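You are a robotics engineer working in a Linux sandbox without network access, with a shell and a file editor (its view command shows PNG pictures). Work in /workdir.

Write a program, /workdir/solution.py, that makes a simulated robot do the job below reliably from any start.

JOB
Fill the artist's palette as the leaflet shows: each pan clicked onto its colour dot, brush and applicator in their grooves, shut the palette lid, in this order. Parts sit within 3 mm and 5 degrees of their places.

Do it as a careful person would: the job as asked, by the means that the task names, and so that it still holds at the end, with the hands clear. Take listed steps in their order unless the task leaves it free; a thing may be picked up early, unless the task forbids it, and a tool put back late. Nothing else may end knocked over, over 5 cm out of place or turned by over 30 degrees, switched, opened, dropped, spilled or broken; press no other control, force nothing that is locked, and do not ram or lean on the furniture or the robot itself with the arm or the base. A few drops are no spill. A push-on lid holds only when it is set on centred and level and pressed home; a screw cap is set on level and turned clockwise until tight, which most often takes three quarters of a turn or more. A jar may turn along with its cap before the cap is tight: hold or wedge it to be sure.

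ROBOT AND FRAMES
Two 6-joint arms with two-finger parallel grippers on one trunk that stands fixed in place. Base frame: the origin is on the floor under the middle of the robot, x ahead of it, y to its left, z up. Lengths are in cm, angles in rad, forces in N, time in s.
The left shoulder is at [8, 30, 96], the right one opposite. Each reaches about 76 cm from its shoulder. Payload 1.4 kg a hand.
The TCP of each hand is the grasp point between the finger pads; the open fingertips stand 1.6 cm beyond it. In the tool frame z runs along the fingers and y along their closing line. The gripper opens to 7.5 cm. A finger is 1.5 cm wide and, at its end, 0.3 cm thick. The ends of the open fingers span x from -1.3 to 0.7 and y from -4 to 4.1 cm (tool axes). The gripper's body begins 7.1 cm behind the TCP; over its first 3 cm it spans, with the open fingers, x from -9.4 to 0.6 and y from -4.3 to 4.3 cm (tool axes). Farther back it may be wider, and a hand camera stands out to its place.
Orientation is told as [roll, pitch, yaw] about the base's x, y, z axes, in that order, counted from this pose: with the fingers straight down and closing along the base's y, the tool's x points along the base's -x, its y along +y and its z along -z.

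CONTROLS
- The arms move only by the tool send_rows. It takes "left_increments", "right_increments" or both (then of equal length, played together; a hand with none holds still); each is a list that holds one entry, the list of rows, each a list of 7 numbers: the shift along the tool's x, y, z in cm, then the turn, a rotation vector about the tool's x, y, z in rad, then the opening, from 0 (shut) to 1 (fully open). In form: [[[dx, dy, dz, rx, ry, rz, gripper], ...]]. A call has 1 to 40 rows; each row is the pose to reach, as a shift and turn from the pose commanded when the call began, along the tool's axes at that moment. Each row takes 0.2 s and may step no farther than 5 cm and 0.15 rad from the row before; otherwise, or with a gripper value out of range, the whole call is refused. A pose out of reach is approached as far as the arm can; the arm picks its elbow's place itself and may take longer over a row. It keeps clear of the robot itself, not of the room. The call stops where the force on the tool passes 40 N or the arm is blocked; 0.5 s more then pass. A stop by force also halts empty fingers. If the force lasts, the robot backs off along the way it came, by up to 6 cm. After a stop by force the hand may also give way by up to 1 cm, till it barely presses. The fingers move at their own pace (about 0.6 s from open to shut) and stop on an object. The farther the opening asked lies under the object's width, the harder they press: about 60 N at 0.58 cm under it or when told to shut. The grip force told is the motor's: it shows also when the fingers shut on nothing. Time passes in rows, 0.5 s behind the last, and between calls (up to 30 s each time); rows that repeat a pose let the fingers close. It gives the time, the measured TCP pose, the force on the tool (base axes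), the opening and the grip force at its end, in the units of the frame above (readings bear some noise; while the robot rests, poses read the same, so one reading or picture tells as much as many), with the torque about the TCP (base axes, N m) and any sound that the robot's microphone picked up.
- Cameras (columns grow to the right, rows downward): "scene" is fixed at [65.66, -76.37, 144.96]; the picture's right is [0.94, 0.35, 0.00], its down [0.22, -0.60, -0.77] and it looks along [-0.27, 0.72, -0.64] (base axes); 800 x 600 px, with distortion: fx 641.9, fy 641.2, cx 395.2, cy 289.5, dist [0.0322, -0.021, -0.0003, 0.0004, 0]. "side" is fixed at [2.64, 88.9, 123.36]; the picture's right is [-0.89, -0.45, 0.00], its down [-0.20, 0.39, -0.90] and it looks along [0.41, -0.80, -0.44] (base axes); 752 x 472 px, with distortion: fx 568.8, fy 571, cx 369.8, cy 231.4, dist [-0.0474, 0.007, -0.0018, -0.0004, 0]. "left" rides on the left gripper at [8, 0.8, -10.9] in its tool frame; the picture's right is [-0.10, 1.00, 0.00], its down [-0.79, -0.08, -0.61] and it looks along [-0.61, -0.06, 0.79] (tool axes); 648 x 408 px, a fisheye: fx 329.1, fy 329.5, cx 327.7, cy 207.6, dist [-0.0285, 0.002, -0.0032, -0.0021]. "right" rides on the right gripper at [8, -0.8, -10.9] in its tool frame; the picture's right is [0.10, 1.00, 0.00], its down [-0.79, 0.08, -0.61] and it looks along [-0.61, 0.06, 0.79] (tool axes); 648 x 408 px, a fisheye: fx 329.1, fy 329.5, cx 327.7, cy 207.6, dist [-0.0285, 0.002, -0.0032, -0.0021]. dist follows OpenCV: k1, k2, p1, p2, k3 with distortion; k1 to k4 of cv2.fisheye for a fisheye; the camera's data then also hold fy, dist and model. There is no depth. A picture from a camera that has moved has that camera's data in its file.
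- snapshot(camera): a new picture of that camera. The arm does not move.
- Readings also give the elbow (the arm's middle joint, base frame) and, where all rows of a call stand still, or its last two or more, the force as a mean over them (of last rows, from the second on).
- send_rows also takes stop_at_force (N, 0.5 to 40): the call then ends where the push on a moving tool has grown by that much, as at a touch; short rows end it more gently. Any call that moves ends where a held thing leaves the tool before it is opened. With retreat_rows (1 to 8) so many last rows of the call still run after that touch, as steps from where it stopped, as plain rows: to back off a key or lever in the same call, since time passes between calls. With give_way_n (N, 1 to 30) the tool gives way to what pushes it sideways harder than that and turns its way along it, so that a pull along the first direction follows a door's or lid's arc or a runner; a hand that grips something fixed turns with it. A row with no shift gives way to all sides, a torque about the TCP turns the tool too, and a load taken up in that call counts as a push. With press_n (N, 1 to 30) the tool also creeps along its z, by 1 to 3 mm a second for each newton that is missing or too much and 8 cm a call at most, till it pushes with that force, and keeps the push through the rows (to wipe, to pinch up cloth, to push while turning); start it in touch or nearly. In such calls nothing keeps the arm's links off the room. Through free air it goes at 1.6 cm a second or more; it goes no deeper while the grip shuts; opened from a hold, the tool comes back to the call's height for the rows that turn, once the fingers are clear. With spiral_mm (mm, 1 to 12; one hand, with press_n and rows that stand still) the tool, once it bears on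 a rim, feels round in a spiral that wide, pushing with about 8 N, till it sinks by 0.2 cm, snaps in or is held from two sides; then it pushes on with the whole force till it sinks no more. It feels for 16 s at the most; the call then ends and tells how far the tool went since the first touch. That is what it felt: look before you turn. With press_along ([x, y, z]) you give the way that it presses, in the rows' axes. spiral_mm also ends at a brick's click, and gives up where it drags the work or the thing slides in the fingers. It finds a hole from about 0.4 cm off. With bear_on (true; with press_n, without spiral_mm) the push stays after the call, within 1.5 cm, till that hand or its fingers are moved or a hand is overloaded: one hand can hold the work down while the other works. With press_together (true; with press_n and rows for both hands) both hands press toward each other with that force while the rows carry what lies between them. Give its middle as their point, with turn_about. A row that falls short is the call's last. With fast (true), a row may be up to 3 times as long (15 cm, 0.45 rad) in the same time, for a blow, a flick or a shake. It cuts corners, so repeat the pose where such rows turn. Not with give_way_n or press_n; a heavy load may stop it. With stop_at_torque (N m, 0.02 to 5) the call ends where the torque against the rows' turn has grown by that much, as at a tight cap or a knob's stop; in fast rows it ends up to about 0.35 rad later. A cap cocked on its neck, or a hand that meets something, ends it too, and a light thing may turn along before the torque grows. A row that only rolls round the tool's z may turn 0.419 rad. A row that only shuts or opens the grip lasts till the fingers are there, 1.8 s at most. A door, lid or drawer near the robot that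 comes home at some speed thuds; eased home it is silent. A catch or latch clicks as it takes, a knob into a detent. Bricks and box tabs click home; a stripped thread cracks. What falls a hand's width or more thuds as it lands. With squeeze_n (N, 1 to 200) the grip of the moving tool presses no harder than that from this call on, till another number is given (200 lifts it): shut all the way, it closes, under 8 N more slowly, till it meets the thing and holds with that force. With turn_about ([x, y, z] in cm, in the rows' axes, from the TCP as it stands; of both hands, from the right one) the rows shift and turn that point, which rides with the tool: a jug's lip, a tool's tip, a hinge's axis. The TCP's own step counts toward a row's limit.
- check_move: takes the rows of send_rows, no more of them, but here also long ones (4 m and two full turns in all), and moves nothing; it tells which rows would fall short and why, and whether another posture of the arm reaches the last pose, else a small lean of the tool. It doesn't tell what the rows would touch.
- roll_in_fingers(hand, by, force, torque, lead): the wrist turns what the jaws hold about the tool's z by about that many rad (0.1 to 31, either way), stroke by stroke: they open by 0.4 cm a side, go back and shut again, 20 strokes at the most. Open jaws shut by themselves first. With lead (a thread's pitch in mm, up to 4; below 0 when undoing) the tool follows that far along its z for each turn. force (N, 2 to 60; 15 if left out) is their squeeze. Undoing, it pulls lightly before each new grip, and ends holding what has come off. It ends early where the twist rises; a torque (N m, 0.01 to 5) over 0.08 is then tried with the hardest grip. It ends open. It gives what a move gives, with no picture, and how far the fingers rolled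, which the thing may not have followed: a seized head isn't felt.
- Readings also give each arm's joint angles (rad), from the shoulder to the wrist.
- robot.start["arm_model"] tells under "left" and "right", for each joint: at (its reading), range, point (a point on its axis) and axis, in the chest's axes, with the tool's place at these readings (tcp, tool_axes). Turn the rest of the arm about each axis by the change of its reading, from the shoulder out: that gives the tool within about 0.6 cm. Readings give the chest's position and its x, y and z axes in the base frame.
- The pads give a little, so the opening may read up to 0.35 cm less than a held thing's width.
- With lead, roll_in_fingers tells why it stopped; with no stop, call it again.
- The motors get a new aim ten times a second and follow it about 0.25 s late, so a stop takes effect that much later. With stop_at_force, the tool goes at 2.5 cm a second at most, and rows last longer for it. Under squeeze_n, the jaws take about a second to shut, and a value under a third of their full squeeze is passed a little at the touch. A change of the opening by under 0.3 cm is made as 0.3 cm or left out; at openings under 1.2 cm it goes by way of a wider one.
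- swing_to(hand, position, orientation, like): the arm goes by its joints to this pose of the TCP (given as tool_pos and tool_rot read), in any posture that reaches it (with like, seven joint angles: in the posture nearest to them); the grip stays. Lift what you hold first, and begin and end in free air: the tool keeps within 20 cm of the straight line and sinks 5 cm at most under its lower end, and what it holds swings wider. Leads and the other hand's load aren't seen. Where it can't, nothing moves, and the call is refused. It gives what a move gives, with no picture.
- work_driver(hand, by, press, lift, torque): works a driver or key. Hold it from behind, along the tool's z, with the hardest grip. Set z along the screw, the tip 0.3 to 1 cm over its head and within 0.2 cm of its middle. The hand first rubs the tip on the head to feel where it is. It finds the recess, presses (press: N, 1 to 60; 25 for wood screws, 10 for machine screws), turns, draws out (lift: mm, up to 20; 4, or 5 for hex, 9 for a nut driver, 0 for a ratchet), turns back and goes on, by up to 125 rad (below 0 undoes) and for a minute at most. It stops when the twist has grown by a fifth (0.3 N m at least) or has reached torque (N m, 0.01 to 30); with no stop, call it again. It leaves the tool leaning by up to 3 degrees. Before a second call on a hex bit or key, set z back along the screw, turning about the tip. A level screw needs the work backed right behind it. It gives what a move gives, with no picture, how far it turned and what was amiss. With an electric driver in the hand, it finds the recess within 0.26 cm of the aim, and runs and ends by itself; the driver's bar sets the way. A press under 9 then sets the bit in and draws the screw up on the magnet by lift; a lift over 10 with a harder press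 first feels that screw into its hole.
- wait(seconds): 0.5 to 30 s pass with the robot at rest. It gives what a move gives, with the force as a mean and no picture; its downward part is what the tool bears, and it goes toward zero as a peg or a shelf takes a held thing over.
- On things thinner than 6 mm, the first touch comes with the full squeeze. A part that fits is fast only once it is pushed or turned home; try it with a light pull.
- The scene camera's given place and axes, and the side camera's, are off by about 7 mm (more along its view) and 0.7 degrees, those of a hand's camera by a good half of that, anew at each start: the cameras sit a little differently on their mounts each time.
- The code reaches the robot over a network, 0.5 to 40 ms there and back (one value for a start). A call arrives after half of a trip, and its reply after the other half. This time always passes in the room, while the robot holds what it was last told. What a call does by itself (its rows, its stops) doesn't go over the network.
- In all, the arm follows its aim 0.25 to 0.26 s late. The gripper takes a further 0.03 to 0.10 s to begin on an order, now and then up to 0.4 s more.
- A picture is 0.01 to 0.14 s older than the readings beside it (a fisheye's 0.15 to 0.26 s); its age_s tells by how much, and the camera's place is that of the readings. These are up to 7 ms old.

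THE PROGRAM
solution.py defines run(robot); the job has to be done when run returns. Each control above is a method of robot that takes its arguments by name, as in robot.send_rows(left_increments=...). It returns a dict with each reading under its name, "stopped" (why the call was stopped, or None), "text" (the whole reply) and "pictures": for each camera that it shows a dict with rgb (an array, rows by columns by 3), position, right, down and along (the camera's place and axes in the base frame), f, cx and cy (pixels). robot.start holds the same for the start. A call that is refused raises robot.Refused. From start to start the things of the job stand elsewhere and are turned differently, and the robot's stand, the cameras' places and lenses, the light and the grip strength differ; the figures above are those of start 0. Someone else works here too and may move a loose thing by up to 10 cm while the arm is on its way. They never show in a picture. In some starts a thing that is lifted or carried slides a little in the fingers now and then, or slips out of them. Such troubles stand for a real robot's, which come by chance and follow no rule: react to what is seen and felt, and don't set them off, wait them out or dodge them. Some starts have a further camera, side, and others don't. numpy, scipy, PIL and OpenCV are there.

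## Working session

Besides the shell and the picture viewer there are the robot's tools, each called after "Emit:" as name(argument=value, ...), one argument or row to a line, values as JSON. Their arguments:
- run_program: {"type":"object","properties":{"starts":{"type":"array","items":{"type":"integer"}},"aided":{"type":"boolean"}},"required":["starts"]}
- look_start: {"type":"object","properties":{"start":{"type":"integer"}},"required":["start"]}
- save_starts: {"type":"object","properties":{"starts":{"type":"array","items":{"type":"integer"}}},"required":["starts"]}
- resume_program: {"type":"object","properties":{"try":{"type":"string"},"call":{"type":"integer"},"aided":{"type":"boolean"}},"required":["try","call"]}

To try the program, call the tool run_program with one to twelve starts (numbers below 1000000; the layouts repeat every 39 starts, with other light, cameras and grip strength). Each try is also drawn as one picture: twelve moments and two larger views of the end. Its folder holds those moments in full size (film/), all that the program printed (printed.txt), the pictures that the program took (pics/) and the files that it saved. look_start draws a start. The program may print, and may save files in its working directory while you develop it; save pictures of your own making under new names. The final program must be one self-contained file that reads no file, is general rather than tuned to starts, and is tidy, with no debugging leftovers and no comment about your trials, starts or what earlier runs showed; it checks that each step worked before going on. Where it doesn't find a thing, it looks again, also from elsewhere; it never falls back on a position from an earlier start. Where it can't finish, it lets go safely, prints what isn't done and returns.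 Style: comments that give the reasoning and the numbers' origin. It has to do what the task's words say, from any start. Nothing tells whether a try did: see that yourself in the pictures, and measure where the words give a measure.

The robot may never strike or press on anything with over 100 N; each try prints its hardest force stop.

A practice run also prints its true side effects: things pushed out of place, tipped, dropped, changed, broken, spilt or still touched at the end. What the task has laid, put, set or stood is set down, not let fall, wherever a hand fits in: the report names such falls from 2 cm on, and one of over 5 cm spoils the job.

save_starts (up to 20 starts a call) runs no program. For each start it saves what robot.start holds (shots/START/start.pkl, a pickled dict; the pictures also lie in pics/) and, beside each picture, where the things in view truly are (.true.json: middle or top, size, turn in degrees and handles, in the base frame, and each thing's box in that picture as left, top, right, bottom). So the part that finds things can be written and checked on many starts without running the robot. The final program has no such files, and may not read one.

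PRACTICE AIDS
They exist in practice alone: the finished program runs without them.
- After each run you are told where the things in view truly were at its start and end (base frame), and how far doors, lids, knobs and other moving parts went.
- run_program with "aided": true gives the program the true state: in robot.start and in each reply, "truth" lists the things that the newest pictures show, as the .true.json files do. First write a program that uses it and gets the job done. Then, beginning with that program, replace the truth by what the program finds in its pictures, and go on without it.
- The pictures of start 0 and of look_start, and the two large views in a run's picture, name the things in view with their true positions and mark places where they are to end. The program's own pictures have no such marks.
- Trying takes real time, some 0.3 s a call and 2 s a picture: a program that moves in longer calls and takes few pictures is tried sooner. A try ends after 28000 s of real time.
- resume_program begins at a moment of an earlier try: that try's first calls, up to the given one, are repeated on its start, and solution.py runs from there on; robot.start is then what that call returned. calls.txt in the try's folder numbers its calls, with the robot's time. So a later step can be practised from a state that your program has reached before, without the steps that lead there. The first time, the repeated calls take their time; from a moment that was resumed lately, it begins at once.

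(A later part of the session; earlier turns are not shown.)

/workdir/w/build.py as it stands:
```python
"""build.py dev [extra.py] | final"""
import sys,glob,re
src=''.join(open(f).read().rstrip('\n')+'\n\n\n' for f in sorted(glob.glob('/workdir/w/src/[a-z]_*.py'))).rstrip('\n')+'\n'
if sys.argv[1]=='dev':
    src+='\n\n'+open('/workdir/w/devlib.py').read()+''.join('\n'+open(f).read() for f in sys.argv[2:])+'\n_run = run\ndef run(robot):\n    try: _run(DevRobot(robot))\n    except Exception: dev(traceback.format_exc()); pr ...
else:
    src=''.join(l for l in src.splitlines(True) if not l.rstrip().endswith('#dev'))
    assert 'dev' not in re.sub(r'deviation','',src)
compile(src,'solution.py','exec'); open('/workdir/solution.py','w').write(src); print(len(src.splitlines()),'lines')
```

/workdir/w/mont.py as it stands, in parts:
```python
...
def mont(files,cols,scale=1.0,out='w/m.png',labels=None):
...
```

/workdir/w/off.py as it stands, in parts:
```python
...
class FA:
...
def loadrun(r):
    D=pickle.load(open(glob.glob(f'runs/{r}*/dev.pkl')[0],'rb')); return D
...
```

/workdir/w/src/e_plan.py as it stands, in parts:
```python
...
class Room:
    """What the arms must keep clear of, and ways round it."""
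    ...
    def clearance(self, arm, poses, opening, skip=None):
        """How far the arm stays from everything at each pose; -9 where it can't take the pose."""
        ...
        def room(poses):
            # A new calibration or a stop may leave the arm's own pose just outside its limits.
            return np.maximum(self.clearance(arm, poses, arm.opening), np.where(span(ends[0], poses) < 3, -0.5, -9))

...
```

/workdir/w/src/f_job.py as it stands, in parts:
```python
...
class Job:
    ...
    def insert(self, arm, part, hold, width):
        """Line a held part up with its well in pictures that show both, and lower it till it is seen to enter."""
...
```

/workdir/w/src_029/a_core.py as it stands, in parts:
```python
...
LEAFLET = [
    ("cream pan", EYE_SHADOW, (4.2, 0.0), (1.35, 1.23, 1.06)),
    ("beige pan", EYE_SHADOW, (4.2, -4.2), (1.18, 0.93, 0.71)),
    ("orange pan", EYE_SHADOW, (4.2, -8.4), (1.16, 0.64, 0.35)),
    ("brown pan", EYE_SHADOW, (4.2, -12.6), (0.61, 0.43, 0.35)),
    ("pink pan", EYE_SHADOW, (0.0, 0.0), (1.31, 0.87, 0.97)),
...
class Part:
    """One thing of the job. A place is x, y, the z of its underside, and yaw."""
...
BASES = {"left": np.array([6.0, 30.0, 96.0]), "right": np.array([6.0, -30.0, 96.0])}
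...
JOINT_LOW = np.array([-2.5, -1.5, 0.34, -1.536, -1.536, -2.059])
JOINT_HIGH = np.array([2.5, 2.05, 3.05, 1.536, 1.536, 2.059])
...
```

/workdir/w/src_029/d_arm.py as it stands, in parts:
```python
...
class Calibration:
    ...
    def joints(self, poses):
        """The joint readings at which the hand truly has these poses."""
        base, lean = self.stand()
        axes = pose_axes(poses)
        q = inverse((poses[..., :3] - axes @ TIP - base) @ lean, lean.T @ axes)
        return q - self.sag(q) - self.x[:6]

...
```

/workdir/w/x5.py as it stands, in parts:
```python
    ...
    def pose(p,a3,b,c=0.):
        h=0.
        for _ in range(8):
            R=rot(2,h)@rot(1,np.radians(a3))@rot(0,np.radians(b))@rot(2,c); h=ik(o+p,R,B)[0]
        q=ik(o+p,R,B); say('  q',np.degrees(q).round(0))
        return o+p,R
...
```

Emit:
run_program(
  starts=[195,196,197,198,199,200,201,202,203,204],
)

```text
start 195: the program ran to its end; ended at 1412 s after 665 calls; force stops 0; side effects: none; picture: runs/031_start195/film.png
truly, at the start (base frame, cm): palette brush middle [47.9, 39.2, 74.6], turned 166.0 degrees; shadow applicator middle [25.7, 26.2, 74.5], turned -30.0 degrees; cream eye shadow pan middle [54.8, 21.8, 74.5], turned 30.0 degrees; beige eye shadow pan middle [44.7, -24.5, 74.5], turned -179.0 degrees; orange eye shadow pan middle [36.1, 46.2, 74.5], turned -142.0 degrees; brown eye shadow pan middle [44.2, -18.0, 74.5], turned -25.0 degrees; pink eye shadow pan middle [27.8, -4.7, 74.5], turned -124.0 degrees; red eye shadow pan middle [47.8, 31.6, 74.5], turned -156.0 degrees; purple eye shadow pan middle [35.1, -23.2, 74.5], turned 54.0 degrees; black eye shadow pan middle [44.2, 24.3, 74.5], turned 49.0 degrees; yellow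 eye shadow pan middle [38.2, -14.1, 74.5], turned -132.0 degrees; green eye shadow pan middle [34.6, 37.9, 74.5], turned -54.0 degrees; teal eye shadow pan middle [68.5, -14.7, 74.5], turned -40.0 degrees; blue eye shadow pan middle [25.2, 18.4, 74.5], turned 97.0 degrees; pink blusher pan middle [42.5, -34.2, 74.5], turned 136.0 degrees; orange blusher pan middle [37.7, -41.5, 74.5], turned -16.0 degrees
truly, at the end (base frame, cm): palette brush middle [35.1, 9.7, 75.5], turned -90.0 degrees; shadow applicator middle [35.2, -2.8, 75.4], turned 90.0 degrees; cream eye shadow pan middle [47.6, 14.9, 75.5], turned -105.0 degrees; beige eye shadow pan middle [47.6, 10.7, 75.5], turned -75.0 degrees; orange eye shadow pan middle [47.6, 6.5, 75.5], turned 143.0 degrees; brown eye shadow pan middle [47.6, 2.3, 75.5], turned 113.0 degrees; pink eye shadow pan middle [43.4, 14.9, 75.5], turned -78.0 degrees; red eye shadow pan middle [43.4, 10.7, 75.5], turned 174.0 degrees; purple eye shadow pan middle [43.4, 6.5, 75.5], turned -179.0 degrees; black eye shadow pan middle [43.4, 2.3, 75.5], turned 34.0 degrees; yellow eye shadow pan middle [39.2, 14.9, 75.5], turned 138.0 degrees; green eye shadow pan middle [39.2, 10.7, 75.5], turned -99.0 degrees; teal eye shadow pan middle [39.2, 6.5, 75.5], turned -10.0 degrees; blue eye shadow pan middle [39.2, 2.3, 75.5], turned 113.0 degrees; pink blusher pan middle [47.6, -3.6, 75.5], turned -90.0 degrees; orange blusher pan middle [43.4, -3.6, 75.5], turned 90.0 degrees
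The palette is filled and shut.

start 196: the program ran to its end; ended at 1558 s after 703 calls; force stops 0; side effects: none; picture: runs/031_start196/film.png
truly, at the start (base frame, cm): palette brush middle [43.3, 33.2, 74.6], turned -128.0 degrees; shadow applicator middle [55.1, 25.5, 74.5], turned 130.0 degrees; cream eye shadow pan middle [32.1, 37.5, 74.5], turned -143.0 degrees; beige eye shadow pan middle [30.8, -14.0, 74.5], turned 98.0 degrees; orange eye shadow pan middle [32.9, 27.7, 74.5], turned -81.0 degrees; brown eye shadow pan middle [28.6, -2.2, 74.5], turned 57.0 degrees; pink eye shadow pan middle [29.3, 9.4, 74.5], turned -180.0 degrees; red eye shadow pan middle [31.1, 20.9, 74.5], turned -63.0 degrees; purple eye shadow pan middle [34.1, -31.5, 74.5], turned 5.0 degrees; black eye shadow pan middle [48.6, 42.9, 74.5], turned -102.0 degrees; yellow eye shadow pan middle [55.6, -14.3, 74.5], turned 141.0 degrees; green eye shadow pan middle [29.9, 14.3, 74.5], turned -170.0 degrees; teal eye shadow pan middle [46.2, -24.6, 74.5], turned -167.0 degrees; blue eye shadow pan middle [40.6, 52.7, 74.5], turned 5.0 degrees; pink blusher pan middle [48.4, -17.2, 74.5], turned -44.0 degrees; orange blusher pan middle [67.3, -14.7, 74.5], turned 42.0 degrees
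truly, at the end (base frame, cm): palette brush middle [40.2, 9.6, 75.5], turned -90.0 degrees; shadow applicator middle [40.3, -2.6, 75.4], turned -90.0 degrees; cream eye shadow pan middle [52.6, 14.8, 75.5], turned 67.0 degrees; beige eye shadow pan middle [52.6, 10.6, 75.5], turned 114.0 degrees; orange eye shadow pan middle [52.6, 6.4, 75.5], turned 11.0 degrees; brown eye shadow pan middle [52.6, 2.2, 75.5], turned -32.0 degrees; pink eye shadow pan middle [48.4, 14.8, 75.5], turned -135.0 degrees; red eye shadow pan middle [48.4, 10.6, 75.5], turned -109.0 degrees; purple eye shadow pan middle [48.4, 6.4, 75.5], turned 168.0 degrees; black eye shadow pan middle [48.4, 2.2, 75.5], turned -44.0 degrees; yellow eye shadow pan middle [44.2, 14.8, 75.5], turned -159.0 degrees; green eye shadow pan middle [44.2, 10.6, 75.5], turned -171.0 degrees; teal eye shadow pan middle [44.2, 6.4, 75.5], turned -17.0 degrees; blue eye shadow pan middle [44.2, 2.2, 75.5], turned -70.0 degrees; pink blusher pan middle [52.6, -3.7, 75.5], turned 90.0 degrees; orange blusher pan middle [48.4, -3.7, 75.5], turned -90.0 degrees
The palette is filled and shut.

start 197: the program ran to its end; ended at 1578 s after 718 calls; force stops 0; side effects: none; picture: runs/031_start197/film.png
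truly, at the start (base frame, cm): palette brush middle [44.4, 32.3, 74.6], turned -173.0 degrees; shadow applicator middle [59.3, 21.1, 74.5], turned 36.0 degrees; cream eye shadow pan middle [34.4, 4.7, 74.5], turned 35.0 degrees; beige eye shadow pan middle [67.5, -18.1, 74.5], turned 178.0 degrees; orange eye shadow pan middle [42.7, 22.4, 74.5], turned 165.0 degrees; brown eye shadow pan middle [70.4, -33.4, 74.5], turned 23.0 degrees; pink eye shadow pan middle [40.0, -38.3, 74.5], turned 148.0 degrees; red eye shadow pan middle [50.5, 26.3, 74.5], turned 63.0 degrees; purple eye shadow pan middle [55.6, -29.3, 74.5], turned -13.0 degrees; black eye shadow pan middle [39.0, 38.7, 74.5], turned -177.0 degrees; yellow eye shadow pan middle [57.0, -35.9, 74.5], turned -88.0 degrees; green eye shadow pan middle [34.6, -5.5, 74.5], turned -75.0 degrees; teal eye shadow pan middle [52.0, -40.5, 74.5], turned -114.0 degrees; blue eye shadow pan middle [47.2, 14.7, 74.5], turned -104.0 degrees; pink blusher pan middle [35.6, -33.4, 74.5], turned 3.0 degrees; orange blusher pan middle [49.5, -50.1, 74.5], turned 44.0 degrees
truly, at the end (base frame, cm): palette brush middle [45.1, -0.3, 75.5], turned -90.0 degrees; shadow applicator middle [45.0, -12.6, 75.4], turned -90.0 degrees; cream eye shadow pan middle [57.5, 4.8, 75.5], turned -116.0 degrees; beige eye shadow pan middle [57.5, 0.6, 75.5], turned -77.0 degrees; orange eye shadow pan middle [57.5, -3.6, 75.5], turned -121.0 degrees; brown eye shadow pan middle [57.4, -7.8, 75.5], turned -66.0 degrees; pink eye shadow pan middle [53.3, 4.9, 75.5], turned 86.0 degrees; red eye shadow pan middle [53.3, 0.7, 75.5], turned 106.0 degrees; purple eye shadow pan middle [53.3, -3.5, 75.5], turned -30.0 degrees; black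 eye shadow pan middle [53.2, -7.7, 75.5], turned 3.0 degrees; yellow eye shadow pan middle [49.1, 4.9, 75.5], turned -59.0 degrees; green eye shadow pan middle [49.1, 0.7, 75.5], turned 44.0 degrees; teal eye shadow pan middle [49.1, -3.5, 75.5], turned -145.0 degrees; blue eye shadow pan middle [49.0, -7.7, 75.5], turned 48.0 degrees; pink blusher pan middle [57.4, -13.7, 75.5], turned -90.0 degrees; orange blusher pan middle [53.2, -13.6, 75.5], turned -90.0 degrees
The palette is filled and shut.

start 198: the program ran to its end; ended at 1402 s after 655 calls; force stops 0; side effects: none; picture: runs/031_start198/film.png
truly, at the start (base frame, cm): palette brush middle [43.2, 38.7, 74.6], turned 35.0 degrees; shadow applicator middle [23.5, 36.7, 74.5], turned 106.0 degrees; cream eye shadow pan middle [28.3, 40.3, 74.5], turned 160.0 degrees; beige eye shadow pan middle [21.6, -0.7, 74.5], turned 173.0 degrees; orange eye shadow pan middle [24.2, 23.5, 74.5], turned -54.0 degrees; brown eye shadow pan middle [36.3, -18.6, 74.5], turned -89.0 degrees; pink eye shadow pan middle [59.5, -4.3, 74.5], turned 15.0 degrees; red eye shadow pan middle [27.2, 52.5, 74.5], turned 113.0 degrees; purple eye shadow pan middle [42.5, -3.9, 74.5], turned 20.0 degrees; black eye shadow pan middle [38.4, 62.0, 74.5], turned -96.0 degrees; yellow eye shadow pan middle [38.6, -25.3, 74.5], turned 169.0 degrees; green eye shadow pan middle [34.5, 36.5, 74.5], turned 168.0 degrees; teal eye shadow pan middle [30.4, -2.8, 74.5], turned -7.0 degrees; blue eye shadow pan middle [18.7, 17.5, 74.5], turned -56.0 degrees; pink blusher pan middle [47.7, -18.9, 74.5], turned 28.0 degrees; orange blusher pan middle [41.6, -10.9, 74.5], turned 85.0 degrees
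truly, at the end (base frame, cm): palette brush middle [30.2, 19.5, 75.5], turned -90.0 degrees; shadow applicator middle [30.2, 7.5, 75.4], turned -90.0 degrees; cream eye shadow pan middle [42.6, 24.9, 75.5], turned 85.0 degrees; beige eye shadow pan middle [42.6, 20.7, 75.5], turned 128.0 degrees; orange eye shadow pan middle [42.6, 16.5, 75.5], turned -130.0 degrees; brown eye shadow pan middle [42.6, 12.3, 75.5], turned -179.0 degrees; pink eye shadow pan middle [38.4, 24.9, 75.5], turned 120.0 degrees; red eye shadow pan middle [38.4, 20.7, 75.5], turned 37.0 degrees; purple eye shadow pan middle [38.4, 16.5, 75.5], turned 111.0 degrees; black eye shadow pan middle [38.4, 12.3, 75.5], turned -96.0 degrees; yellow eye shadow pan middle [34.2, 24.9, 75.5], turned -179.0 degrees; green eye shadow pan middle [34.2, 20.7, 75.5], turned 123.0 degrees; teal eye shadow pan middle [34.2, 16.5, 75.5], turned 25.0 degrees; blue eye shadow pan middle [34.2, 12.3, 75.5], turned -86.0 degrees; pink blusher pan middle [42.6, 6.4, 75.5], turned -90.0 degrees; orange blusher pan middle [38.4, 6.4, 75.5], turned -90.0 degrees
The palette is filled and shut.

start 199: the program ran to its end; ended at 1328 s after 624 calls; force stops 0; side effects: none; picture: runs/031_start199/film.png
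truly, at the start (base frame, cm): palette brush middle [35.1, 19.9, 74.6], turned 19.0 degrees; shadow applicator middle [45.6, 44.2, 74.5], turned -163.0 degrees; cream eye shadow pan middle [30.3, 31.8, 74.5], turned -55.0 degrees; beige eye shadow pan middle [23.3, -9.8, 74.5], turned 149.0 degrees; orange eye shadow pan middle [25.0, 25.6, 74.5], turned 45.0 degrees; brown eye shadow pan middle [58.6, -16.8, 74.5], turned 111.0 degrees; pink eye shadow pan middle [63.4, -27.0, 74.5], turned -59.0 degrees; red eye shadow pan middle [51.7, 28.8, 74.5], turned 14.0 degrees; purple eye shadow pan middle [52.4, -17.3, 74.5], turned 161.0 degrees; black eye shadow pan middle [48.0, 34.0, 74.5], turned 8.0 degrees; yellow eye shadow pan middle [41.7, -25.5, 74.5], turned -131.0 degrees; green eye shadow pan middle [51.6, 22.6, 74.5], turned 160.0 degrees; teal eye shadow pan middle [25.6, -21.7, 74.5], turned 131.0 degrees; blue eye shadow pan middle [41.9, 31.3, 74.5], turned 176.0 degrees; pink blusher pan middle [34.8, -22.6, 74.5], turned 162.0 degrees; orange blusher pan middle [32.4, -30.0, 74.5], turned -80.0 degrees
truly, at the end (base frame, cm): palette brush middle [35.2, 4.7, 75.5], turned -90.0 degrees; shadow applicator middle [35.2, -7.5, 75.4], turned 90.0 degrees; cream eye shadow pan middle [47.6, 9.9, 75.5], turned -101.0 degrees; beige eye shadow pan middle [47.6, 5.7, 75.5], turned 103.0 degrees; orange eye shadow pan middle [47.6, 1.5, 75.5], turned -45.0 degrees; brown eye shadow pan middle [47.6, -2.7, 75.5], turned -38.0 degrees; pink eye shadow pan middle [43.4, 9.9, 75.5], turned -134.0 degrees; red eye shadow pan middle [43.4, 5.7, 75.5], turned 29.0 degrees; purple eye shadow pan middle [43.4, 1.5, 75.5], turned 161.0 degrees; black eye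 shadow pan middle [43.4, -2.7, 75.5], turned -126.0 degrees; yellow eye shadow pan middle [39.2, 9.9, 75.5], turned 169.0 degrees; green eye shadow pan middle [39.2, 5.7, 75.5], turned 175.0 degrees; teal eye shadow pan middle [39.2, 1.5, 75.5], turned 130.0 degrees; blue eye shadow pan middle [39.2, -2.7, 75.5], turned 131.0 degrees; pink blusher pan middle [47.6, -8.6, 75.5], turned -90.0 degrees; orange blusher pan middle [43.4, -8.6, 75.5], turned 90.0 degrees
The palette is filled and shut.

start 200: the program ran to its end; ended at 1491 s after 699 calls; force stops 0; side effects: none; picture: runs/031_start200/film.png
truly, at the start (base frame, cm): palette brush middle [40.7, 52.4, 74.6], turned -61.0 degrees; shadow applicator middle [52.9, 42.6, 74.5], turned 153.0 degrees; cream eye shadow pan middle [33.8, 43.4, 74.5], turned -176.0 degrees; beige eye shadow pan middle [67.2, -4.6, 74.5], turned 56.0 degrees; orange eye shadow pan middle [34.3, 16.7, 74.5], turned 21.0 degrees; brown eye shadow pan middle [66.2, -20.6, 74.5], turned -41.0 degrees; pink eye shadow pan middle [47.0, -14.6, 74.5], turned 21.0 degrees; red eye shadow pan middle [64.6, 37.7, 74.5], turned 40.0 degrees; purple eye shadow pan middle [32.5, 4.5, 74.5], turned -178.0 degrees; black eye shadow pan middle [37.8, 34.6, 74.5], turned -134.0 degrees; yellow eye shadow pan middle [44.8, -6.0, 74.5], turned 139.0 degrees; green eye shadow pan middle [49.7, 36.1, 74.5], turned 85.0 degrees; teal eye shadow pan middle [36.1, 9.7, 74.5], turned -159.0 degrees; blue eye shadow pan middle [55.2, 36.3, 74.5], turned 97.0 degrees; pink blusher pan middle [38.8, -5.2, 74.5], turned -95.0 degrees; orange blusher pan middle [40.1, -19.8, 74.5], turned -52.0 degrees
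truly, at the end (base frame, cm): palette brush middle [45.2, 19.6, 75.5], turned -90.0 degrees; shadow applicator middle [45.1, 7.4, 75.4], turned -90.0 degrees; cream eye shadow pan middle [57.6, 24.8, 75.5], turned 34.0 degrees; beige eye shadow pan middle [57.6, 20.6, 75.5], turned -154.0 degrees; orange eye shadow pan middle [57.6, 16.4, 75.5], turned -79.0 degrees; brown eye shadow pan middle [57.5, 12.2, 75.5], turned 122.0 degrees; pink eye shadow pan middle [53.4, 24.8, 75.5], turned -9.0 degrees; red eye shadow pan middle [53.4, 20.6, 75.5], turned 114.0 degrees; purple eye shadow pan middle [53.4, 16.4, 75.5], turned 106.0 degrees; black eye shadow pan middle [53.3, 12.2, 75.5], turned 91.0 degrees; yellow eye shadow pan middle [49.2, 24.9, 75.5], turned 5.0 degrees; green eye shadow pan middle [49.2, 20.7, 75.5], turned 84.0 degrees; teal eye shadow pan middle [49.2, 16.5, 75.5], turned -143.0 degrees; blue eye shadow pan middle [49.1, 12.3, 75.5], turned 95.0 degrees; pink blusher pan middle [57.5, 6.3, 75.5], turned 90.0 degrees; orange blusher pan middle [53.3, 6.3, 75.5], turned 90.0 degrees
brown blusher: the left arm did not get there: stopped in row 13 (left hand): the held thing left the tool; the commanded pose is now the measured one
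The palette is filled and shut.

start 201: the program ran to its end; ended at 136 s after 50 calls; force stops 0; side effects: none; picture: runs/031_start201/film.png
truly, at the start (base frame, cm): palette brush middle [43.8, 36.4, 74.6], turned -128.0 degrees; shadow applicator middle [35.5, 28.9, 74.5], turned 107.0 degrees; cream eye shadow pan middle [35.4, 6.9, 74.5], turned 49.0 degrees; beige eye shadow pan middle [34.3, -7.4, 74.5], turned -168.0 degrees; orange eye shadow pan middle [50.8, 26.7, 74.5], turned 167.0 degrees; brown eye shadow pan middle [70.4, -15.9, 74.5], turned -92.0 degrees; pink eye shadow pan middle [53.2, -25.0, 74.5], turned -27.0 degrees; red eye shadow pan middle [38.4, 18.5, 74.5], turned 44.0 degrees; purple eye shadow pan middle [67.4, -23.4, 74.5], turned 82.0 degrees; black eye shadow pan middle [64.6, 12.0, 74.5], turned -104.0 degrees; yellow eye shadow pan middle [40.1, -12.7, 74.5], turned -85.0 degrees; green eye shadow pan middle [65.2, 28.7, 74.5], turned 74.0 degrees; teal eye shadow pan middle [48.8, -12.6, 74.5], turned 79.0 degrees; blue eye shadow pan middle [55.1, 44.4, 74.5], turned 38.0 degrees; pink blusher pan middle [53.6, -12.9, 74.5], turned 87.0 degrees; orange blusher pan middle [35.7, -0.1, 74.5], turned 16.0 degrees
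truly, at the end (base frame, cm): palette brush middle [43.8, 36.4, 74.6], turned -128.0 degrees; shadow applicator middle [35.5, 28.9, 74.5], turned 107.0 degrees; cream eye shadow pan middle [35.4, 6.9, 74.5], turned 49.0 degrees; beige eye shadow pan middle [34.3, -7.4, 74.5], turned -168.0 degrees; orange eye shadow pan middle [50.8, 26.7, 74.5], turned 167.0 degrees; brown eye shadow pan middle [70.4, -15.9, 74.5], turned -92.0 degrees; pink eye shadow pan middle [53.2, -25.0, 74.5], turned -27.0 degrees; red eye shadow pan middle [38.4, 18.5, 74.5], turned 44.0 degrees; purple eye shadow pan middle [67.4, -23.4, 74.5], turned 82.0 degrees; black eye shadow pan middle [64.6, 12.0, 74.5], turned -104.0 degrees; yellow eye shadow pan middle [40.1, -12.7, 74.5], turned -85.0 degrees; green eye shadow pan middle [65.2, 28.7, 74.5], turned 74.0 degrees; teal eye shadow pan middle [48.8, -12.6, 74.5], turned 79.0 degrees; blue eye shadow pan middle [55.1, 44.4, 74.5], turned 38.0 degrees; pink blusher pan middle [53.6, -12.9, 74.5], turned 87.0 degrees; orange blusher pan middle [35.7, -0.1, 74.5], turned 16.0 degrees
getting ready: the right camera does not show the palette clearly
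getting ready: the right arm has no free way
getting ready: the right arm has no free way
stopped: the arms are not calibrated
withdrawing: the right arm has no free way
withdrawing: the right arm has no free way
withdrawing: the right arm has no free way
Not done: the cream pan is not in its place; the beige pan is not in its place; the orange pan is not in its place; the brown pan is not in its place; the pink pan is not in its place; the red pan is not in its place; the purple pan is not in its place; the black pan is not in its place; the yellow pan is not in its place; the green pan is not in its place; the teal pan is not in its place; the blue pan is not in its place; the pink blusher is not in its place; the orange blusher is not in its place; the brown blusher is not in its place; the brush is not in its place; the applicator is not in its place; the lid is not shut

start 202: the program ran to its end; ended at 1652 s after 755 calls; force stops 1, the hardest at 40 N; side effects: none; picture: runs/031_start202/film.png
truly, at the start (base frame, cm): palette brush middle [31.9, 36.6, 74.6], turned -92.0 degrees; shadow applicator middle [38.6, 35.8, 74.5], turned -6.0 degrees; cream eye shadow pan middle [36.7, 3.7, 74.5], turned -38.0 degrees; beige eye shadow pan middle [51.3, -13.7, 74.5], turned -32.0 degrees; orange eye shadow pan middle [58.9, 31.5, 74.5], turned 53.0 degrees; brown eye shadow pan middle [39.6, -20.3, 74.5], turned -145.0 degrees; pink eye shadow pan middle [36.4, -2.9, 74.5], turned 79.0 degrees; red eye shadow pan middle [41.7, 43.2, 74.5], turned -12.0 degrees; purple eye shadow pan middle [58.1, -32.4, 74.5], turned 15.0 degrees; black eye shadow pan middle [48.0, 24.7, 74.5], turned 96.0 degrees; yellow eye shadow pan middle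 [66.7, -10.5, 74.5], turned 13.0 degrees; green eye shadow pan middle [64.2, 26.7, 74.5], turned -35.0 degrees; teal eye shadow pan middle [47.2, -27.6, 74.5], turned 148.0 degrees; blue eye shadow pan middle [59.2, 41.0, 74.5], turned -169.0 degrees; pink blusher pan middle [58.7, -19.3, 74.5], turned -125.0 degrees; orange blusher pan middle [48.0, -36.6, 74.5], turned 66.0 degrees
truly, at the end (base frame, cm): palette brush middle [45.0, 9.6, 75.5], turned -90.0 degrees; shadow applicator middle [45.0, -2.6, 75.4], turned 90.0 degrees; cream eye shadow pan middle [57.4, 14.9, 75.5], turned 113.0 degrees; beige eye shadow pan middle [57.4, 10.7, 75.5], turned 147.0 degrees; orange eye shadow pan middle [57.4, 6.5, 75.5], turned 37.0 degrees; brown eye shadow pan middle [57.4, 2.3, 75.5], turned -114.0 degrees; pink eye shadow pan middle [53.2, 14.9, 75.5], turned 169.0 degrees; red eye shadow pan middle [53.2, 10.7, 75.5], turned 33.0 degrees; purple eye shadow pan middle [53.2, 6.5, 75.5], turned -166.0 degrees; black eye shadow pan middle [53.2, 2.3, 75.5], turned -174.0 degrees; yellow eye shadow pan middle [49.0, 14.9, 75.5], turned 28.0 degrees; green eye shadow pan middle [49.0, 10.7, 75.5], turned -94.0 degrees; teal eye shadow pan middle [49.0, 6.5, 75.5], turned -3.0 degrees; blue eye shadow pan middle [49.0, 2.3, 75.5], turned -125.0 degrees; pink blusher pan middle [57.4, -3.6, 75.5], turned 90.0 degrees; orange blusher pan middle [53.2, -3.6, 75.5], turned -90.0 degrees
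blue pan: the left arm did not get there: stopped in row 5 (left hand): the force on the tool passed its limit at 40 N (the readings are from after the stop); the commanded pose is now the measured one
blue pan: the fingers are 0.0 cm apart, not 2.6
The palette is filled and shut.

start 203: the program ran to its end; ended at 1600 s after 733 calls; force stops 0; side effects: none; picture: runs/031_start203/film.png
truly, at the start (base frame, cm): palette brush middle [29.9, 37.4, 74.6], turned 57.0 degrees; shadow applicator middle [47.9, 25.1, 74.5], turned 10.0 degrees; cream eye shadow pan middle [45.3, 45.2, 74.5], turned 146.0 degrees; beige eye shadow pan middle [53.6, -36.9, 74.5], turned 10.0 degrees; orange eye shadow pan middle [30.2, 17.2, 74.5], turned -9.0 degrees; brown eye shadow pan middle [56.2, -13.9, 74.5], turned 121.0 degrees; pink eye shadow pan middle [35.8, -36.7, 74.5], turned -142.0 degrees; red eye shadow pan middle [29.7, 6.8, 74.5], turned -161.0 degrees; purple eye shadow pan middle [30.4, 1.7, 74.5], turned -108.0 degrees; black eye shadow pan middle [39.9, 27.8, 74.5], turned -160.0 degrees; yellow eye shadow pan middle [31.5, -17.5, 74.5], turned -124.0 degrees; green eye shadow pan middle [58.9, 25.9, 74.5], turned 26.0 degrees; teal eye shadow pan middle [35.2, -41.9, 74.5], turned -52.0 degrees; blue eye shadow pan middle [56.9, 41.7, 74.5], turned -19.0 degrees; pink blusher pan middle [66.2, -15.6, 74.5], turned 19.0 degrees; orange blusher pan middle [51.8, -22.4, 74.5], turned 69.0 degrees
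truly, at the end (base frame, cm): palette brush middle [40.2, 9.6, 75.5], turned -90.0 degrees; shadow applicator middle [40.3, -2.6, 75.4], turned -90.0 degrees; cream eye shadow pan middle [52.6, 14.9, 75.5], turned -155.0 degrees; beige eye shadow pan middle [52.6, 10.7, 75.5], turned -153.0 degrees; orange eye shadow pan middle [52.6, 6.5, 75.5], turned 110.0 degrees; brown eye shadow pan middle [52.6, 2.3, 75.5], turned 135.0 degrees; pink eye shadow pan middle [48.4, 14.9, 75.5], turned -66.0 degrees; red eye shadow pan middle [48.4, 10.7, 75.5], turned -102.0 degrees; purple eye shadow pan middle [48.4, 6.5, 75.5], turned -3.0 degrees; black eye shadow pan middle [48.4, 2.3, 75.5], turned -85.0 degrees; yellow eye shadow pan middle [44.2, 14.9, 75.5], turned 159.0 degrees; green eye shadow pan middle [44.2, 10.7, 75.5], turned 146.0 degrees; teal eye shadow pan middle [44.2, 6.5, 75.5], turned 130.0 degrees; blue eye shadow pan middle [44.2, 2.3, 75.5], turned 101.0 degrees; pink blusher pan middle [52.6, -3.6, 75.5], turned -90.0 degrees; orange blusher pan middle [48.4, -3.6, 75.5], turned -90.0 degrees
orange blusher: the right arm did not get there: stopped in row 12 (right hand): the arm was blocked (hand on something outside); the commanded pose is now the measured one
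The palette is filled and shut.

start 204: the program ran to its end; ended at 1217 s after 586 calls; force stops 0; side effects: none; picture: runs/031_start204/film.png
truly, at the start (base frame, cm): palette brush middle [44.2, 41.5, 74.6], turned -87.0 degrees; shadow applicator middle [43.8, 29.0, 74.5], turned 8.0 degrees; cream eye shadow pan middle [26.3, 24.7, 74.5], turned -86.0 degrees; beige eye shadow pan middle [47.5, -16.6, 74.5], turned -114.0 degrees; orange eye shadow pan middle [20.3, 17.2, 74.5], turned -58.0 degrees; brown eye shadow pan middle [47.7, -25.8, 74.5], turned 41.0 degrees; pink eye shadow pan middle [35.4, -15.0, 74.5], turned 91.0 degrees; red eye shadow pan middle [34.4, 24.0, 74.5], turned 73.0 degrees; purple eye shadow pan middle [54.3, -17.0, 74.5], turned -99.0 degrees; black eye shadow pan middle [37.7, 34.7, 74.5], turned 146.0 degrees; yellow eye shadow pan middle [52.7, -31.9, 74.5], turned -19.0 degrees; green eye shadow pan middle [29.5, 29.8, 74.5], turned 16.0 degrees; teal eye shadow pan middle [46.5, -34.7, 74.5], turned -127.0 degrees; blue eye shadow pan middle [21.6, 41.1, 74.5], turned -132.0 degrees; pink blusher pan middle [24.9, -23.6, 74.5], turned 34.0 degrees; orange blusher pan middle [28.9, -30.6, 74.5], turned 114.0 degrees
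truly, at the end (base frame, cm): palette brush middle [30.1, 9.6, 75.5], turned -90.0 degrees; shadow applicator middle [30.1, -2.6, 75.4], turned -90.0 degrees; cream eye shadow pan middle [42.5, 14.9, 75.5], turned -167.0 degrees; beige eye shadow pan middle [42.5, 10.7, 75.5], turned -145.0 degrees; orange eye shadow pan middle [42.5, 6.5, 75.5], turned -149.0 degrees; brown eye shadow pan middle [42.5, 2.3, 75.5], turned 161.0 degrees; pink eye shadow pan middle [38.3, 14.9, 75.5], turned -133.0 degrees; red eye shadow pan middle [38.3, 10.7, 75.5], turned 57.0 degrees; purple eye shadow pan middle [38.3, 6.5, 75.5], turned -70.0 degrees; black eye shadow pan middle [38.3, 2.3, 75.5], turned 101.0 degrees; yellow eye shadow pan middle [34.1, 14.9, 75.5], turned -154.0 degrees; green eye shadow pan middle [34.1, 10.7, 75.5], turned -15.0 degrees; teal eye shadow pan middle [34.1, 6.5, 75.5], turned -81.0 degrees; blue eye shadow pan middle [34.1, 2.3, 75.5], turned 151.0 degrees; pink blusher pan middle [42.5, -3.6, 75.5], turned -90.0 degrees; orange blusher pan middle [38.3, -3.6, 75.5], turned -90.0 degrees
yellow pan: the right arm did not get there: stopped in row 12 (right hand): the arm was blocked (hand on something outside); the commanded pose is now the measured one
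The palette is filled and shut.
```

```bash
cd /workdir; ls runs/031_start201/pics | grep png | tr '\n' ' '; cat runs/031_start201/calls.txt | cut -c1-150 | tail -32; cat w/mont.py
```

```text
000_left.png 000_right.png 000_scene.png 000_side.png 008_left.png 012_left.png 016_left.png 020_left.png 024_left.png 030_left.png 034_left.png 038_left.png 042_left.png 046_left.png 053_right.png 19 35.8 s snapshot
20 39.2 s send_rows
21 42.5 s send_rows
22 45.6 s send_rows
23 45.6 s snapshot
24 49.0 s send_rows
25 52.1 s send_rows
26 52.1 s snapshot
27 56.0 s send_rows
28 59.3 s send_rows
29 59.3 s snapshot
30 62.1 s send_rows
31 64.8 s send_rows
32 64.8 s snapshot
33 68.7 s send_rows
34 72.2 s send_rows
35 72.2 s snapshot
36 77.3 s send_rows
37 80.8 s send_rows
38 84.2 s send_rows
39 87.5 s send_rows
40 87.5 s snapshot
41 118.2 s send_rows
42 118.9 s send_rows
43 122.8 s send_rows
44 123.7 s send_rows
45 127.3 s send_rows
46 128.2 s send_rows
47 131.1 s send_rows
48 131.8 s send_rows
49 134.9 s send_rows
50 135.6 s send_rows
import cv2, numpy as np, sys
def mont(files,cols,scale=1.0,out='w/m.png',labels=None):
    ims=[]
    for i,f in enumerate(files):
        im=cv2.imread(f) if isinstance(f,str) else f
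        if im is None: im=np.zeros((100,100,3),np.uint8)
        if scale!=1: im=cv2.resize(im,None,fx=scale,fy=scale,interpolation=cv2.INTER_AREA if scale<1 else cv2.INTER_CUBIC)
        im=im.copy()
        if labels: cv2.putText(im,str(labels[i]),(3,16),0,0.55,(0,255,255),1,cv2.LINE_AA)
        ims.append(im)
    h=max(i.shape[0] for i in ims); w=max(i.shape[1] for i in ims)
    rows=(len(ims)+cols-1)//cols
    M=np.zeros((rows*h,cols*w,3),np.uint8)
    for k,im in enumerate(ims):
        r,c=divmod(k,cols); M[r*h:r*h+im.shape[0],c*w:c*w+im.shape[1]]=im
    cv2.imwrite(out,M)
def plot(series,xl,yl,title='',w=420,h=300):
    im=np.full((h,w,3),255,np.uint8); f=lambda x,y:(int((x-xl[0])/(xl[1]-xl[0])*w),int(h-(y-yl[0])/(yl[1]-yl[0])*h))
    cv2.line(im,f(xl[0],0),f(xl[1],0),(180,180,180)); cv2.line(im,f(0,yl[0]),f(0,yl[1]),(180,180,180))
    C=[(0,0,220),(0,160,0),(220,0,0),(0,160,220),(200,0,200),(160,160,0),(0,0,0)]
    for k,(x,y) in enumerate(series):
        for a,b in zip(x,y):
            if np.isfinite(a+b): cv2.circle(im,f(a,np.clip(b,*yl)),2,C[k%7],-1)
    cv2.putText(im,f'{title} x{xl} y{yl}',(3,14),0,.45,(0,0,0),1,cv2.LINE_AA); cv2.rectangle(im,(0,0),(w-1,h-1),(0,0,0)); return im
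```

View /workdir/runs/031_start201/film.png

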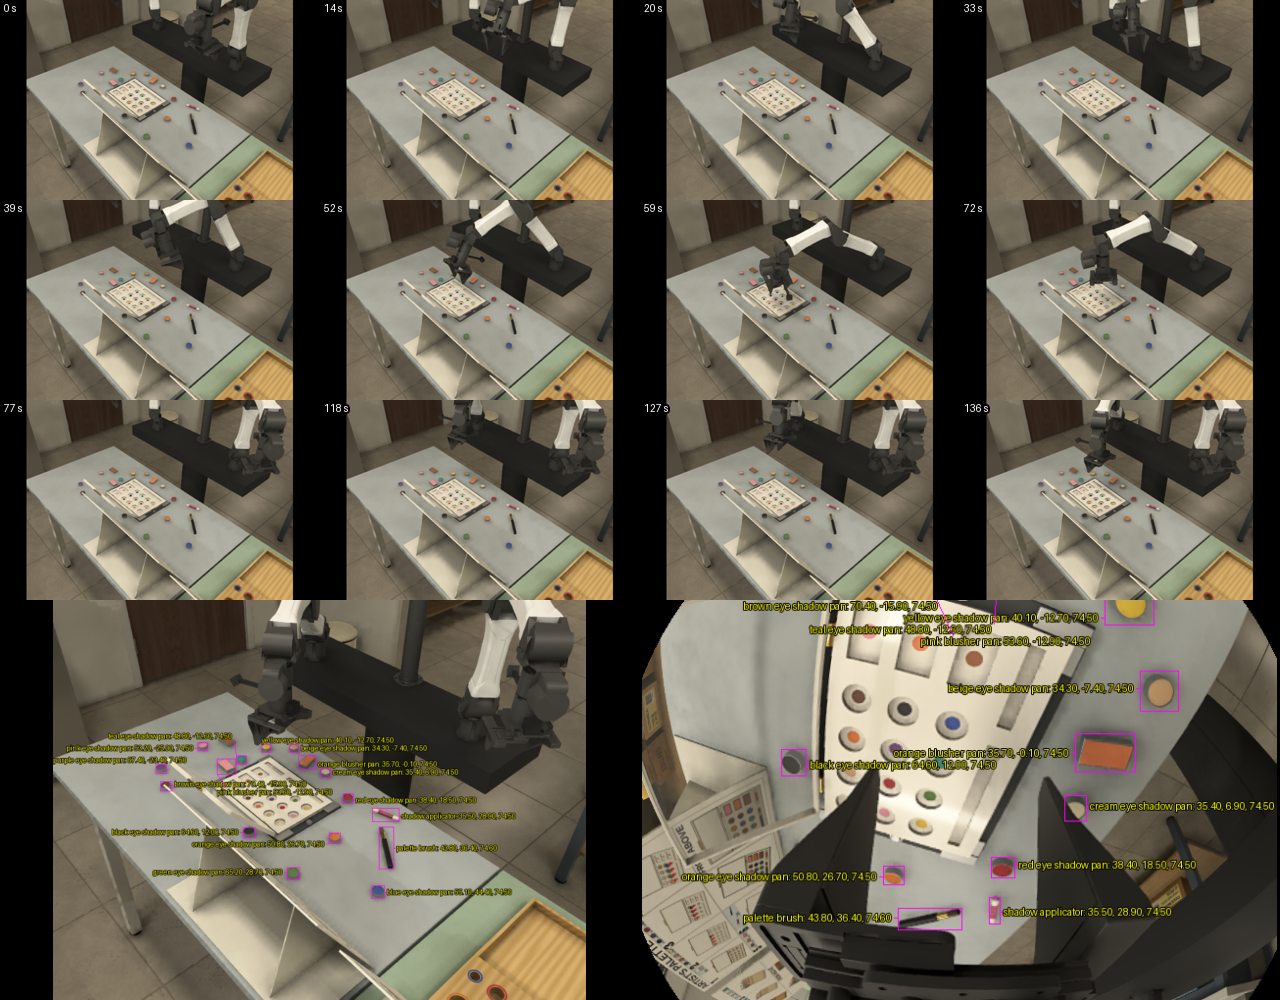

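```bash
cd /workdir; cat w/e0.py; python w/build.py dev w/e0.py
```

```text
DEV['shots']=False
2194 lines
```

Emit:
run_program(
  starts=[201,202],
  aided=true,
)

```text
start 201: the program ran to its end; ended at 135 s after 50 calls; force stops 0; side effects: none; picture: runs/032_start201/film.png
truly, at the start (base frame, cm): palette brush middle [43.8, 36.4, 74.6], turned -128.0 degrees; shadow applicator middle [35.5, 28.9, 74.5], turned 107.0 degrees; cream eye shadow pan middle [35.4, 6.9, 74.5], turned 49.0 degrees; beige eye shadow pan middle [34.3, -7.4, 74.5], turned -168.0 degrees; orange eye shadow pan middle [50.8, 26.7, 74.5], turned 167.0 degrees; brown eye shadow pan middle [70.4, -15.9, 74.5], turned -92.0 degrees; pink eye shadow pan middle [53.2, -25.0, 74.5], turned -27.0 degrees; red eye shadow pan middle [38.4, 18.5, 74.5], turned 44.0 degrees; purple eye shadow pan middle [67.4, -23.4, 74.5], turned 82.0 degrees; black eye shadow pan middle [64.6, 12.0, 74.5], turned -104.0 degrees; yellow eye shadow pan middle [40.1, -12.7, 74.5], turned -85.0 degrees; green eye shadow pan middle [65.2, 28.7, 74.5], turned 74.0 degrees; teal eye shadow pan middle [48.8, -12.6, 74.5], turned 79.0 degrees; blue eye shadow pan middle [55.1, 44.4, 74.5], turned 38.0 degrees; pink blusher pan middle [53.6, -12.9, 74.5], turned 87.0 degrees; orange blusher pan middle [35.7, -0.1, 74.5], turned 16.0 degrees
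truly, at the end (base frame, cm): palette brush middle [43.8, 36.4, 74.6], turned -128.0 degrees; shadow applicator middle [35.5, 28.9, 74.5], turned 107.0 degrees; cream eye shadow pan middle [35.4, 6.9, 74.5], turned 49.0 degrees; beige eye shadow pan middle [34.3, -7.4, 74.5], turned -168.0 degrees; orange eye shadow pan middle [50.8, 26.7, 74.5], turned 167.0 degrees; brown eye shadow pan middle [70.4, -15.9, 74.5], turned -92.0 degrees; pink eye shadow pan middle [53.2, -25.0, 74.5], turned -27.0 degrees; red eye shadow pan middle [38.4, 18.5, 74.5], turned 44.0 degrees; purple eye shadow pan middle [67.4, -23.4, 74.5], turned 82.0 degrees; black eye shadow pan middle [64.6, 12.0, 74.5], turned -104.0 degrees; yellow eye shadow pan middle [40.1, -12.7, 74.5], turned -85.0 degrees; green eye shadow pan middle [65.2, 28.7, 74.5], turned 74.0 degrees; teal eye shadow pan middle [48.8, -12.6, 74.5], turned 79.0 degrees; blue eye shadow pan middle [55.1, 44.4, 74.5], turned 38.0 degrees; pink blusher pan middle [53.6, -12.9, 74.5], turned 87.0 degrees; orange blusher pan middle [35.7, -0.1, 74.5], turned 16.0 degrees
getting ready: the right camera does not show the palette clearly
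getting ready: the right arm has no free way
getting ready: the right arm has no free way
stopped: the arms are not calibrated
withdrawing: the right arm has no free way
withdrawing: the right arm has no free way
withdrawing: the right arm has no free way
Not done: the cream pan is not in its place; the beige pan is not in its place; the orange pan is not in its place; the brown pan is not in its place; the pink pan is not in its place; the red pan is not in its place; the purple pan is not in its place; the black pan is not in its place; the yellow pan is not in its place; the green pan is not in its place; the teal pan is not in its place; the blue pan is not in its place; the pink blusher is not in its place; the orange blusher is not in its place; the brown blusher is not in its place; the brush is not in its place; the applicator is not in its place; the lid is not shut

start 202: the program ran to its end; ended at 1432 s after 668 calls; force stops 0; side effects: none; picture: runs/032_start202/film.png
truly, at the start (base frame, cm): palette brush middle [31.9, 36.6, 74.6], turned -92.0 degrees; shadow applicator middle [38.6, 35.8, 74.5], turned -6.0 degrees; cream eye shadow pan middle [36.7, 3.7, 74.5], turned -38.0 degrees; beige eye shadow pan middle [51.3, -13.7, 74.5], turned -32.0 degrees; orange eye shadow pan middle [58.9, 31.5, 74.5], turned 53.0 degrees; brown eye shadow pan middle [39.6, -20.3, 74.5], turned -145.0 degrees; pink eye shadow pan middle [36.4, -2.9, 74.5], turned 79.0 degrees; red eye shadow pan middle [41.7, 43.2, 74.5], turned -12.0 degrees; purple eye shadow pan middle [58.1, -32.4, 74.5], turned 15.0 degrees; black eye shadow pan middle [48.0, 24.7, 74.5], turned 96.0 degrees; yellow eye shadow pan middle [66.7, -10.5, 74.5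], turned 13.0 degrees; green eye shadow pan middle [64.2, 26.7, 74.5], turned -35.0 degrees; teal eye shadow pan middle [47.2, -27.6, 74.5], turned 148.0 degrees; blue eye shadow pan middle [59.2, 41.0, 74.5], turned -169.0 degrees; pink blusher pan middle [58.7, -19.3, 74.5], turned -125.0 degrees; orange blusher pan middle [48.0, -36.6, 74.5], turned 66.0 degrees
truly, at the end (base frame, cm): palette brush middle [45.2, 9.4, 75.5], turned -90.0 degrees; shadow applicator middle [45.1, -2.8, 75.4], turned 90.0 degrees; cream eye shadow pan middle [57.5, 14.8, 75.5], turned 113.0 degrees; beige eye shadow pan middle [57.5, 10.6, 75.5], turned 147.0 degrees; orange eye shadow pan middle [57.5, 6.4, 75.5], turned 35.0 degrees; brown eye shadow pan middle [57.5, 2.2, 75.5], turned -113.0 degrees; pink eye shadow pan middle [53.3, 14.8, 75.5], turned 169.0 degrees; red eye shadow pan middle [53.3, 10.6, 75.5], turned 33.0 degrees; purple eye shadow pan middle [53.3, 6.4, 75.5], turned -167.0 degrees; black eye shadow pan middle [53.3, 2.2, 75.5], turned -171.0 degrees; yellow eye shadow pan middle [49.1, 14.8, 75.5], turned 28.0 degrees; green eye shadow pan middle [49.1, 10.6, 75.5], turned -95.0 degrees; teal eye shadow pan middle [49.1, 6.4, 75.5], turned -93.0 degrees; blue eye shadow pan middle [49.1, 2.2, 75.5], turned 132.0 degrees; pink blusher pan middle [57.5, -3.7, 75.5], turned 90.0 degrees; orange blusher pan middle [53.3, -3.7, 75.5], turned -91.0 degrees
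The palette is filled and shut.
```

```bash
cd /workdir; grep -v '^~' runs/032_start201/dev.txt | cut -c1-220 | head -30; python - <<'E'
import sys; sys.path.insert(0,'w')
from off import *
D=loadrun('032_start201'); S=D['state']; L=D['log'][-1]
a=FA('right',BASES['right']-S['arms']['right']['base']); a.model.x=S['arms']['right']['x']; a.pose=L['pose']
print('x',np.degrees(a.model.x[:6]),a.model.x[6:]); print('pose',a.pose,'q',L['q'],'q needed',a.model.joints(a.pose))
parts=[Part(*x) for x in LEAFLET]; room=Room(BASES['right']-S['arms']['right']['base'],parts,[a])
print(room.clearance(a,a.pose[None],7.5), JOINT_LOW, JOINT_HIGH)
E
sed -n '/^blue pan/,+0p' runs/031_start202/printed.txt; grep -n -i "stop\|force" runs/031_start202/calls.txt | head; grep -c . runs/031_start202/calls.txt; grep -A12 "^blue pan" runs/032_start202/dev.txt | cut -c1-200
```

```text
palette score 0.75
origin [52.15 11.65 75.4 ]
  cal left [-7.97 12.17 19.67 -0.09  0.06  0.  ] off [-0.73 -3.89  0.26] [2.24 0.26 2.09]
  cal left [-20.55  -3.62  19.23   0.34   0.7    0.  ] off [ 0.17  0.17 -0.19] [ 1.49 -0.17  0.41]
  cal left [-26.87 -25.24  15.83  -0.67   0.16   0.  ] off [-0.39  0.32 -0.08] [-0.1   0.02 -0.17]
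  cal left [-21.29   4.61  17.81  -1.55   0.55   0.  ] off [ 0.2  -0.3   0.02] [-0.19  0.3   0.01]
  cal left [-21.79  -3.27  19.41  -2.13  -0.3    0.  ] off [-0.08 -0.09 -0.03] [-0.06 -0.14 -0.02]
  cal left [-21.43   5.4   10.26   1.    -0.3    0.  ] off [-0.1   0.02  0.02] [-0.03 -0.19 -0.  ]
  cal left [ -6.21 -13.66   5.18  -0.09   0.49   0.  ] off [ 0.07 -0.02  0.04] [-0.16 -0.01 -0.03]
  cal left [-0.77 -8.    4.68 -1.8   0.55  0.  ] off [-0.07  0.03 -0.03] [-0.07  0.07  0.05]
  cal left [-8.29 -4.89  4.36 -0.92  0.55  0.  ] off [-0.    0.03 -0.04] [-0.01  0.02 -0.01]
  cal left [-5.36 -8.43  7.32  0.88 -0.09  0.  ] off [-0.05 -0.04 -0.02] [0.15 0.01 0.03]
model left off [-0.35  0.38 -0.47  1.69 -1.82 -2.22] base [ 0.62 -5.25 -0.18] lean [-0.25 -1.03] mount [-0.34 -0.09  0.27] [-0.41 -0.65 -0.13] sag [0.04 0.12 0.58 1.13]
   resid tip [0.02 0.05 0.03] rot [0.07 0.06 0.06] tips [ 0.45 -0.45 -0.7  -0.6 ]
  cal right [-10.36 -19.16  18.89   1.81   0.03   0.  ] off [-2.72 -3.03  0.13] [ 1.65 -3.17 -2.51]
SETBACK getting ready: the right camera does not show the palette clearly 
SETBACK getting ready: the right arm has no free way 
SETBACK getting ready: the right arm has no free way 
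SETBACK stopped: the arms are not calibrated 
SETBACK withdrawing: the right arm has no free way 
SETBACK withdrawing: the right arm has no free way 
SETBACK withdrawing: the right arm has no free way 
END t=135 real=147 done 0 pictures 11
x [-1.373 -1.818 -0.348 -1.071  0.446  1.117] [-2.644 -1.886 -1.376  0.    -0.004  0.052  0.104  0.044  0.001 -0.    -0.    -0.    -0.    -0.    -0.   ]
pose [-10.362 -19.162  18.888   1.814   0.032   0.   ] q [ 0.643  0.669  0.998  1.453 -0.032 -1.169] q needed [ 0.666  1.011  0.394  1.778 -0.039 -1.192]
[-9.] [-2.5   -1.5    0.34  -1.536 -1.536 -2.059] [2.5   2.05  3.05  1.536 1.536 2.059]
blue pan: the left arm did not get there: stopped in row 5 (left hand): the force on the tool passed its limit at 40 N (the readings are from after the stop); the commanded pose is now the measured one
blue pan: the fingers are 0.0 cm apart, not 2.6
755
blue pan: left [ 6. 26.] tilt -6 skew 0.00 to home t=854
~  settle err [-0.25 -0.05 -0.34 -0.05] lag [ 0.18  0.2  -0.03 -0.2   0.25  0.24]
~  picture 81 t=925 real=596
~  spot moved [ 0.15  0.09 -0.    0.  ] [vs truth [0.06 0.21 0.05] tilt 0]
~  settle err [ 0.16  0.03  0.34 -0.  ] lag [ 0.21  0.57 -0.01 -0.15  0.25  0.27]
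~  settle err [ 0.07 -0.09 -0.   -0.09] lag [ 0.31  0.56 -0.01 -0.03  0.21  0.28]
~  gripped gap 2.47 miss [-0.03  0.   -0.34]
~  settle err [-0.03  0.11 -0.13  0.17] lag [ 0.24  0.38  0.04 -0.16  0.26  0.38]
~  picture 82 t=944 real=606
~  palette share 0.85 0.83
~  held at [-0.08  0.15  0.77  0.  ] share 0.63 inhand [ 0.03  0.    0.04 -0.  ] model [-0.06  0.01  0.05] [vs truth [-0.03 -0.   -0.08] tilt 1]
~  settle err [ 0.07 -0.05 -0.03 -0.11] lag [ 0.28 -0.4   0.9  -1.02  0.32  0.3 ]
~  settle err [ 0.21 -0.18  0.42 -0.11] lag [ 0.31  0.3   0.47 -0.39  0.24  0.23]
```

```bash
cd /workdir; python - <<'E'
import sys,glob; sys.path.insert(0,'w')
from mont import *
F=sorted(glob.glob('runs/031_start202/pics/*_left.png')+glob.glob('runs/031_start202/pics/*_right.png'),key=lambda f:int(f.split('/')[-1].split('_')[0]))
print(len(F))
sel=F[82:98]
mont(sel,4,0.55,labels=[f.split('/')[-1][:-4] for f in sel])
E
```

```text
139
```

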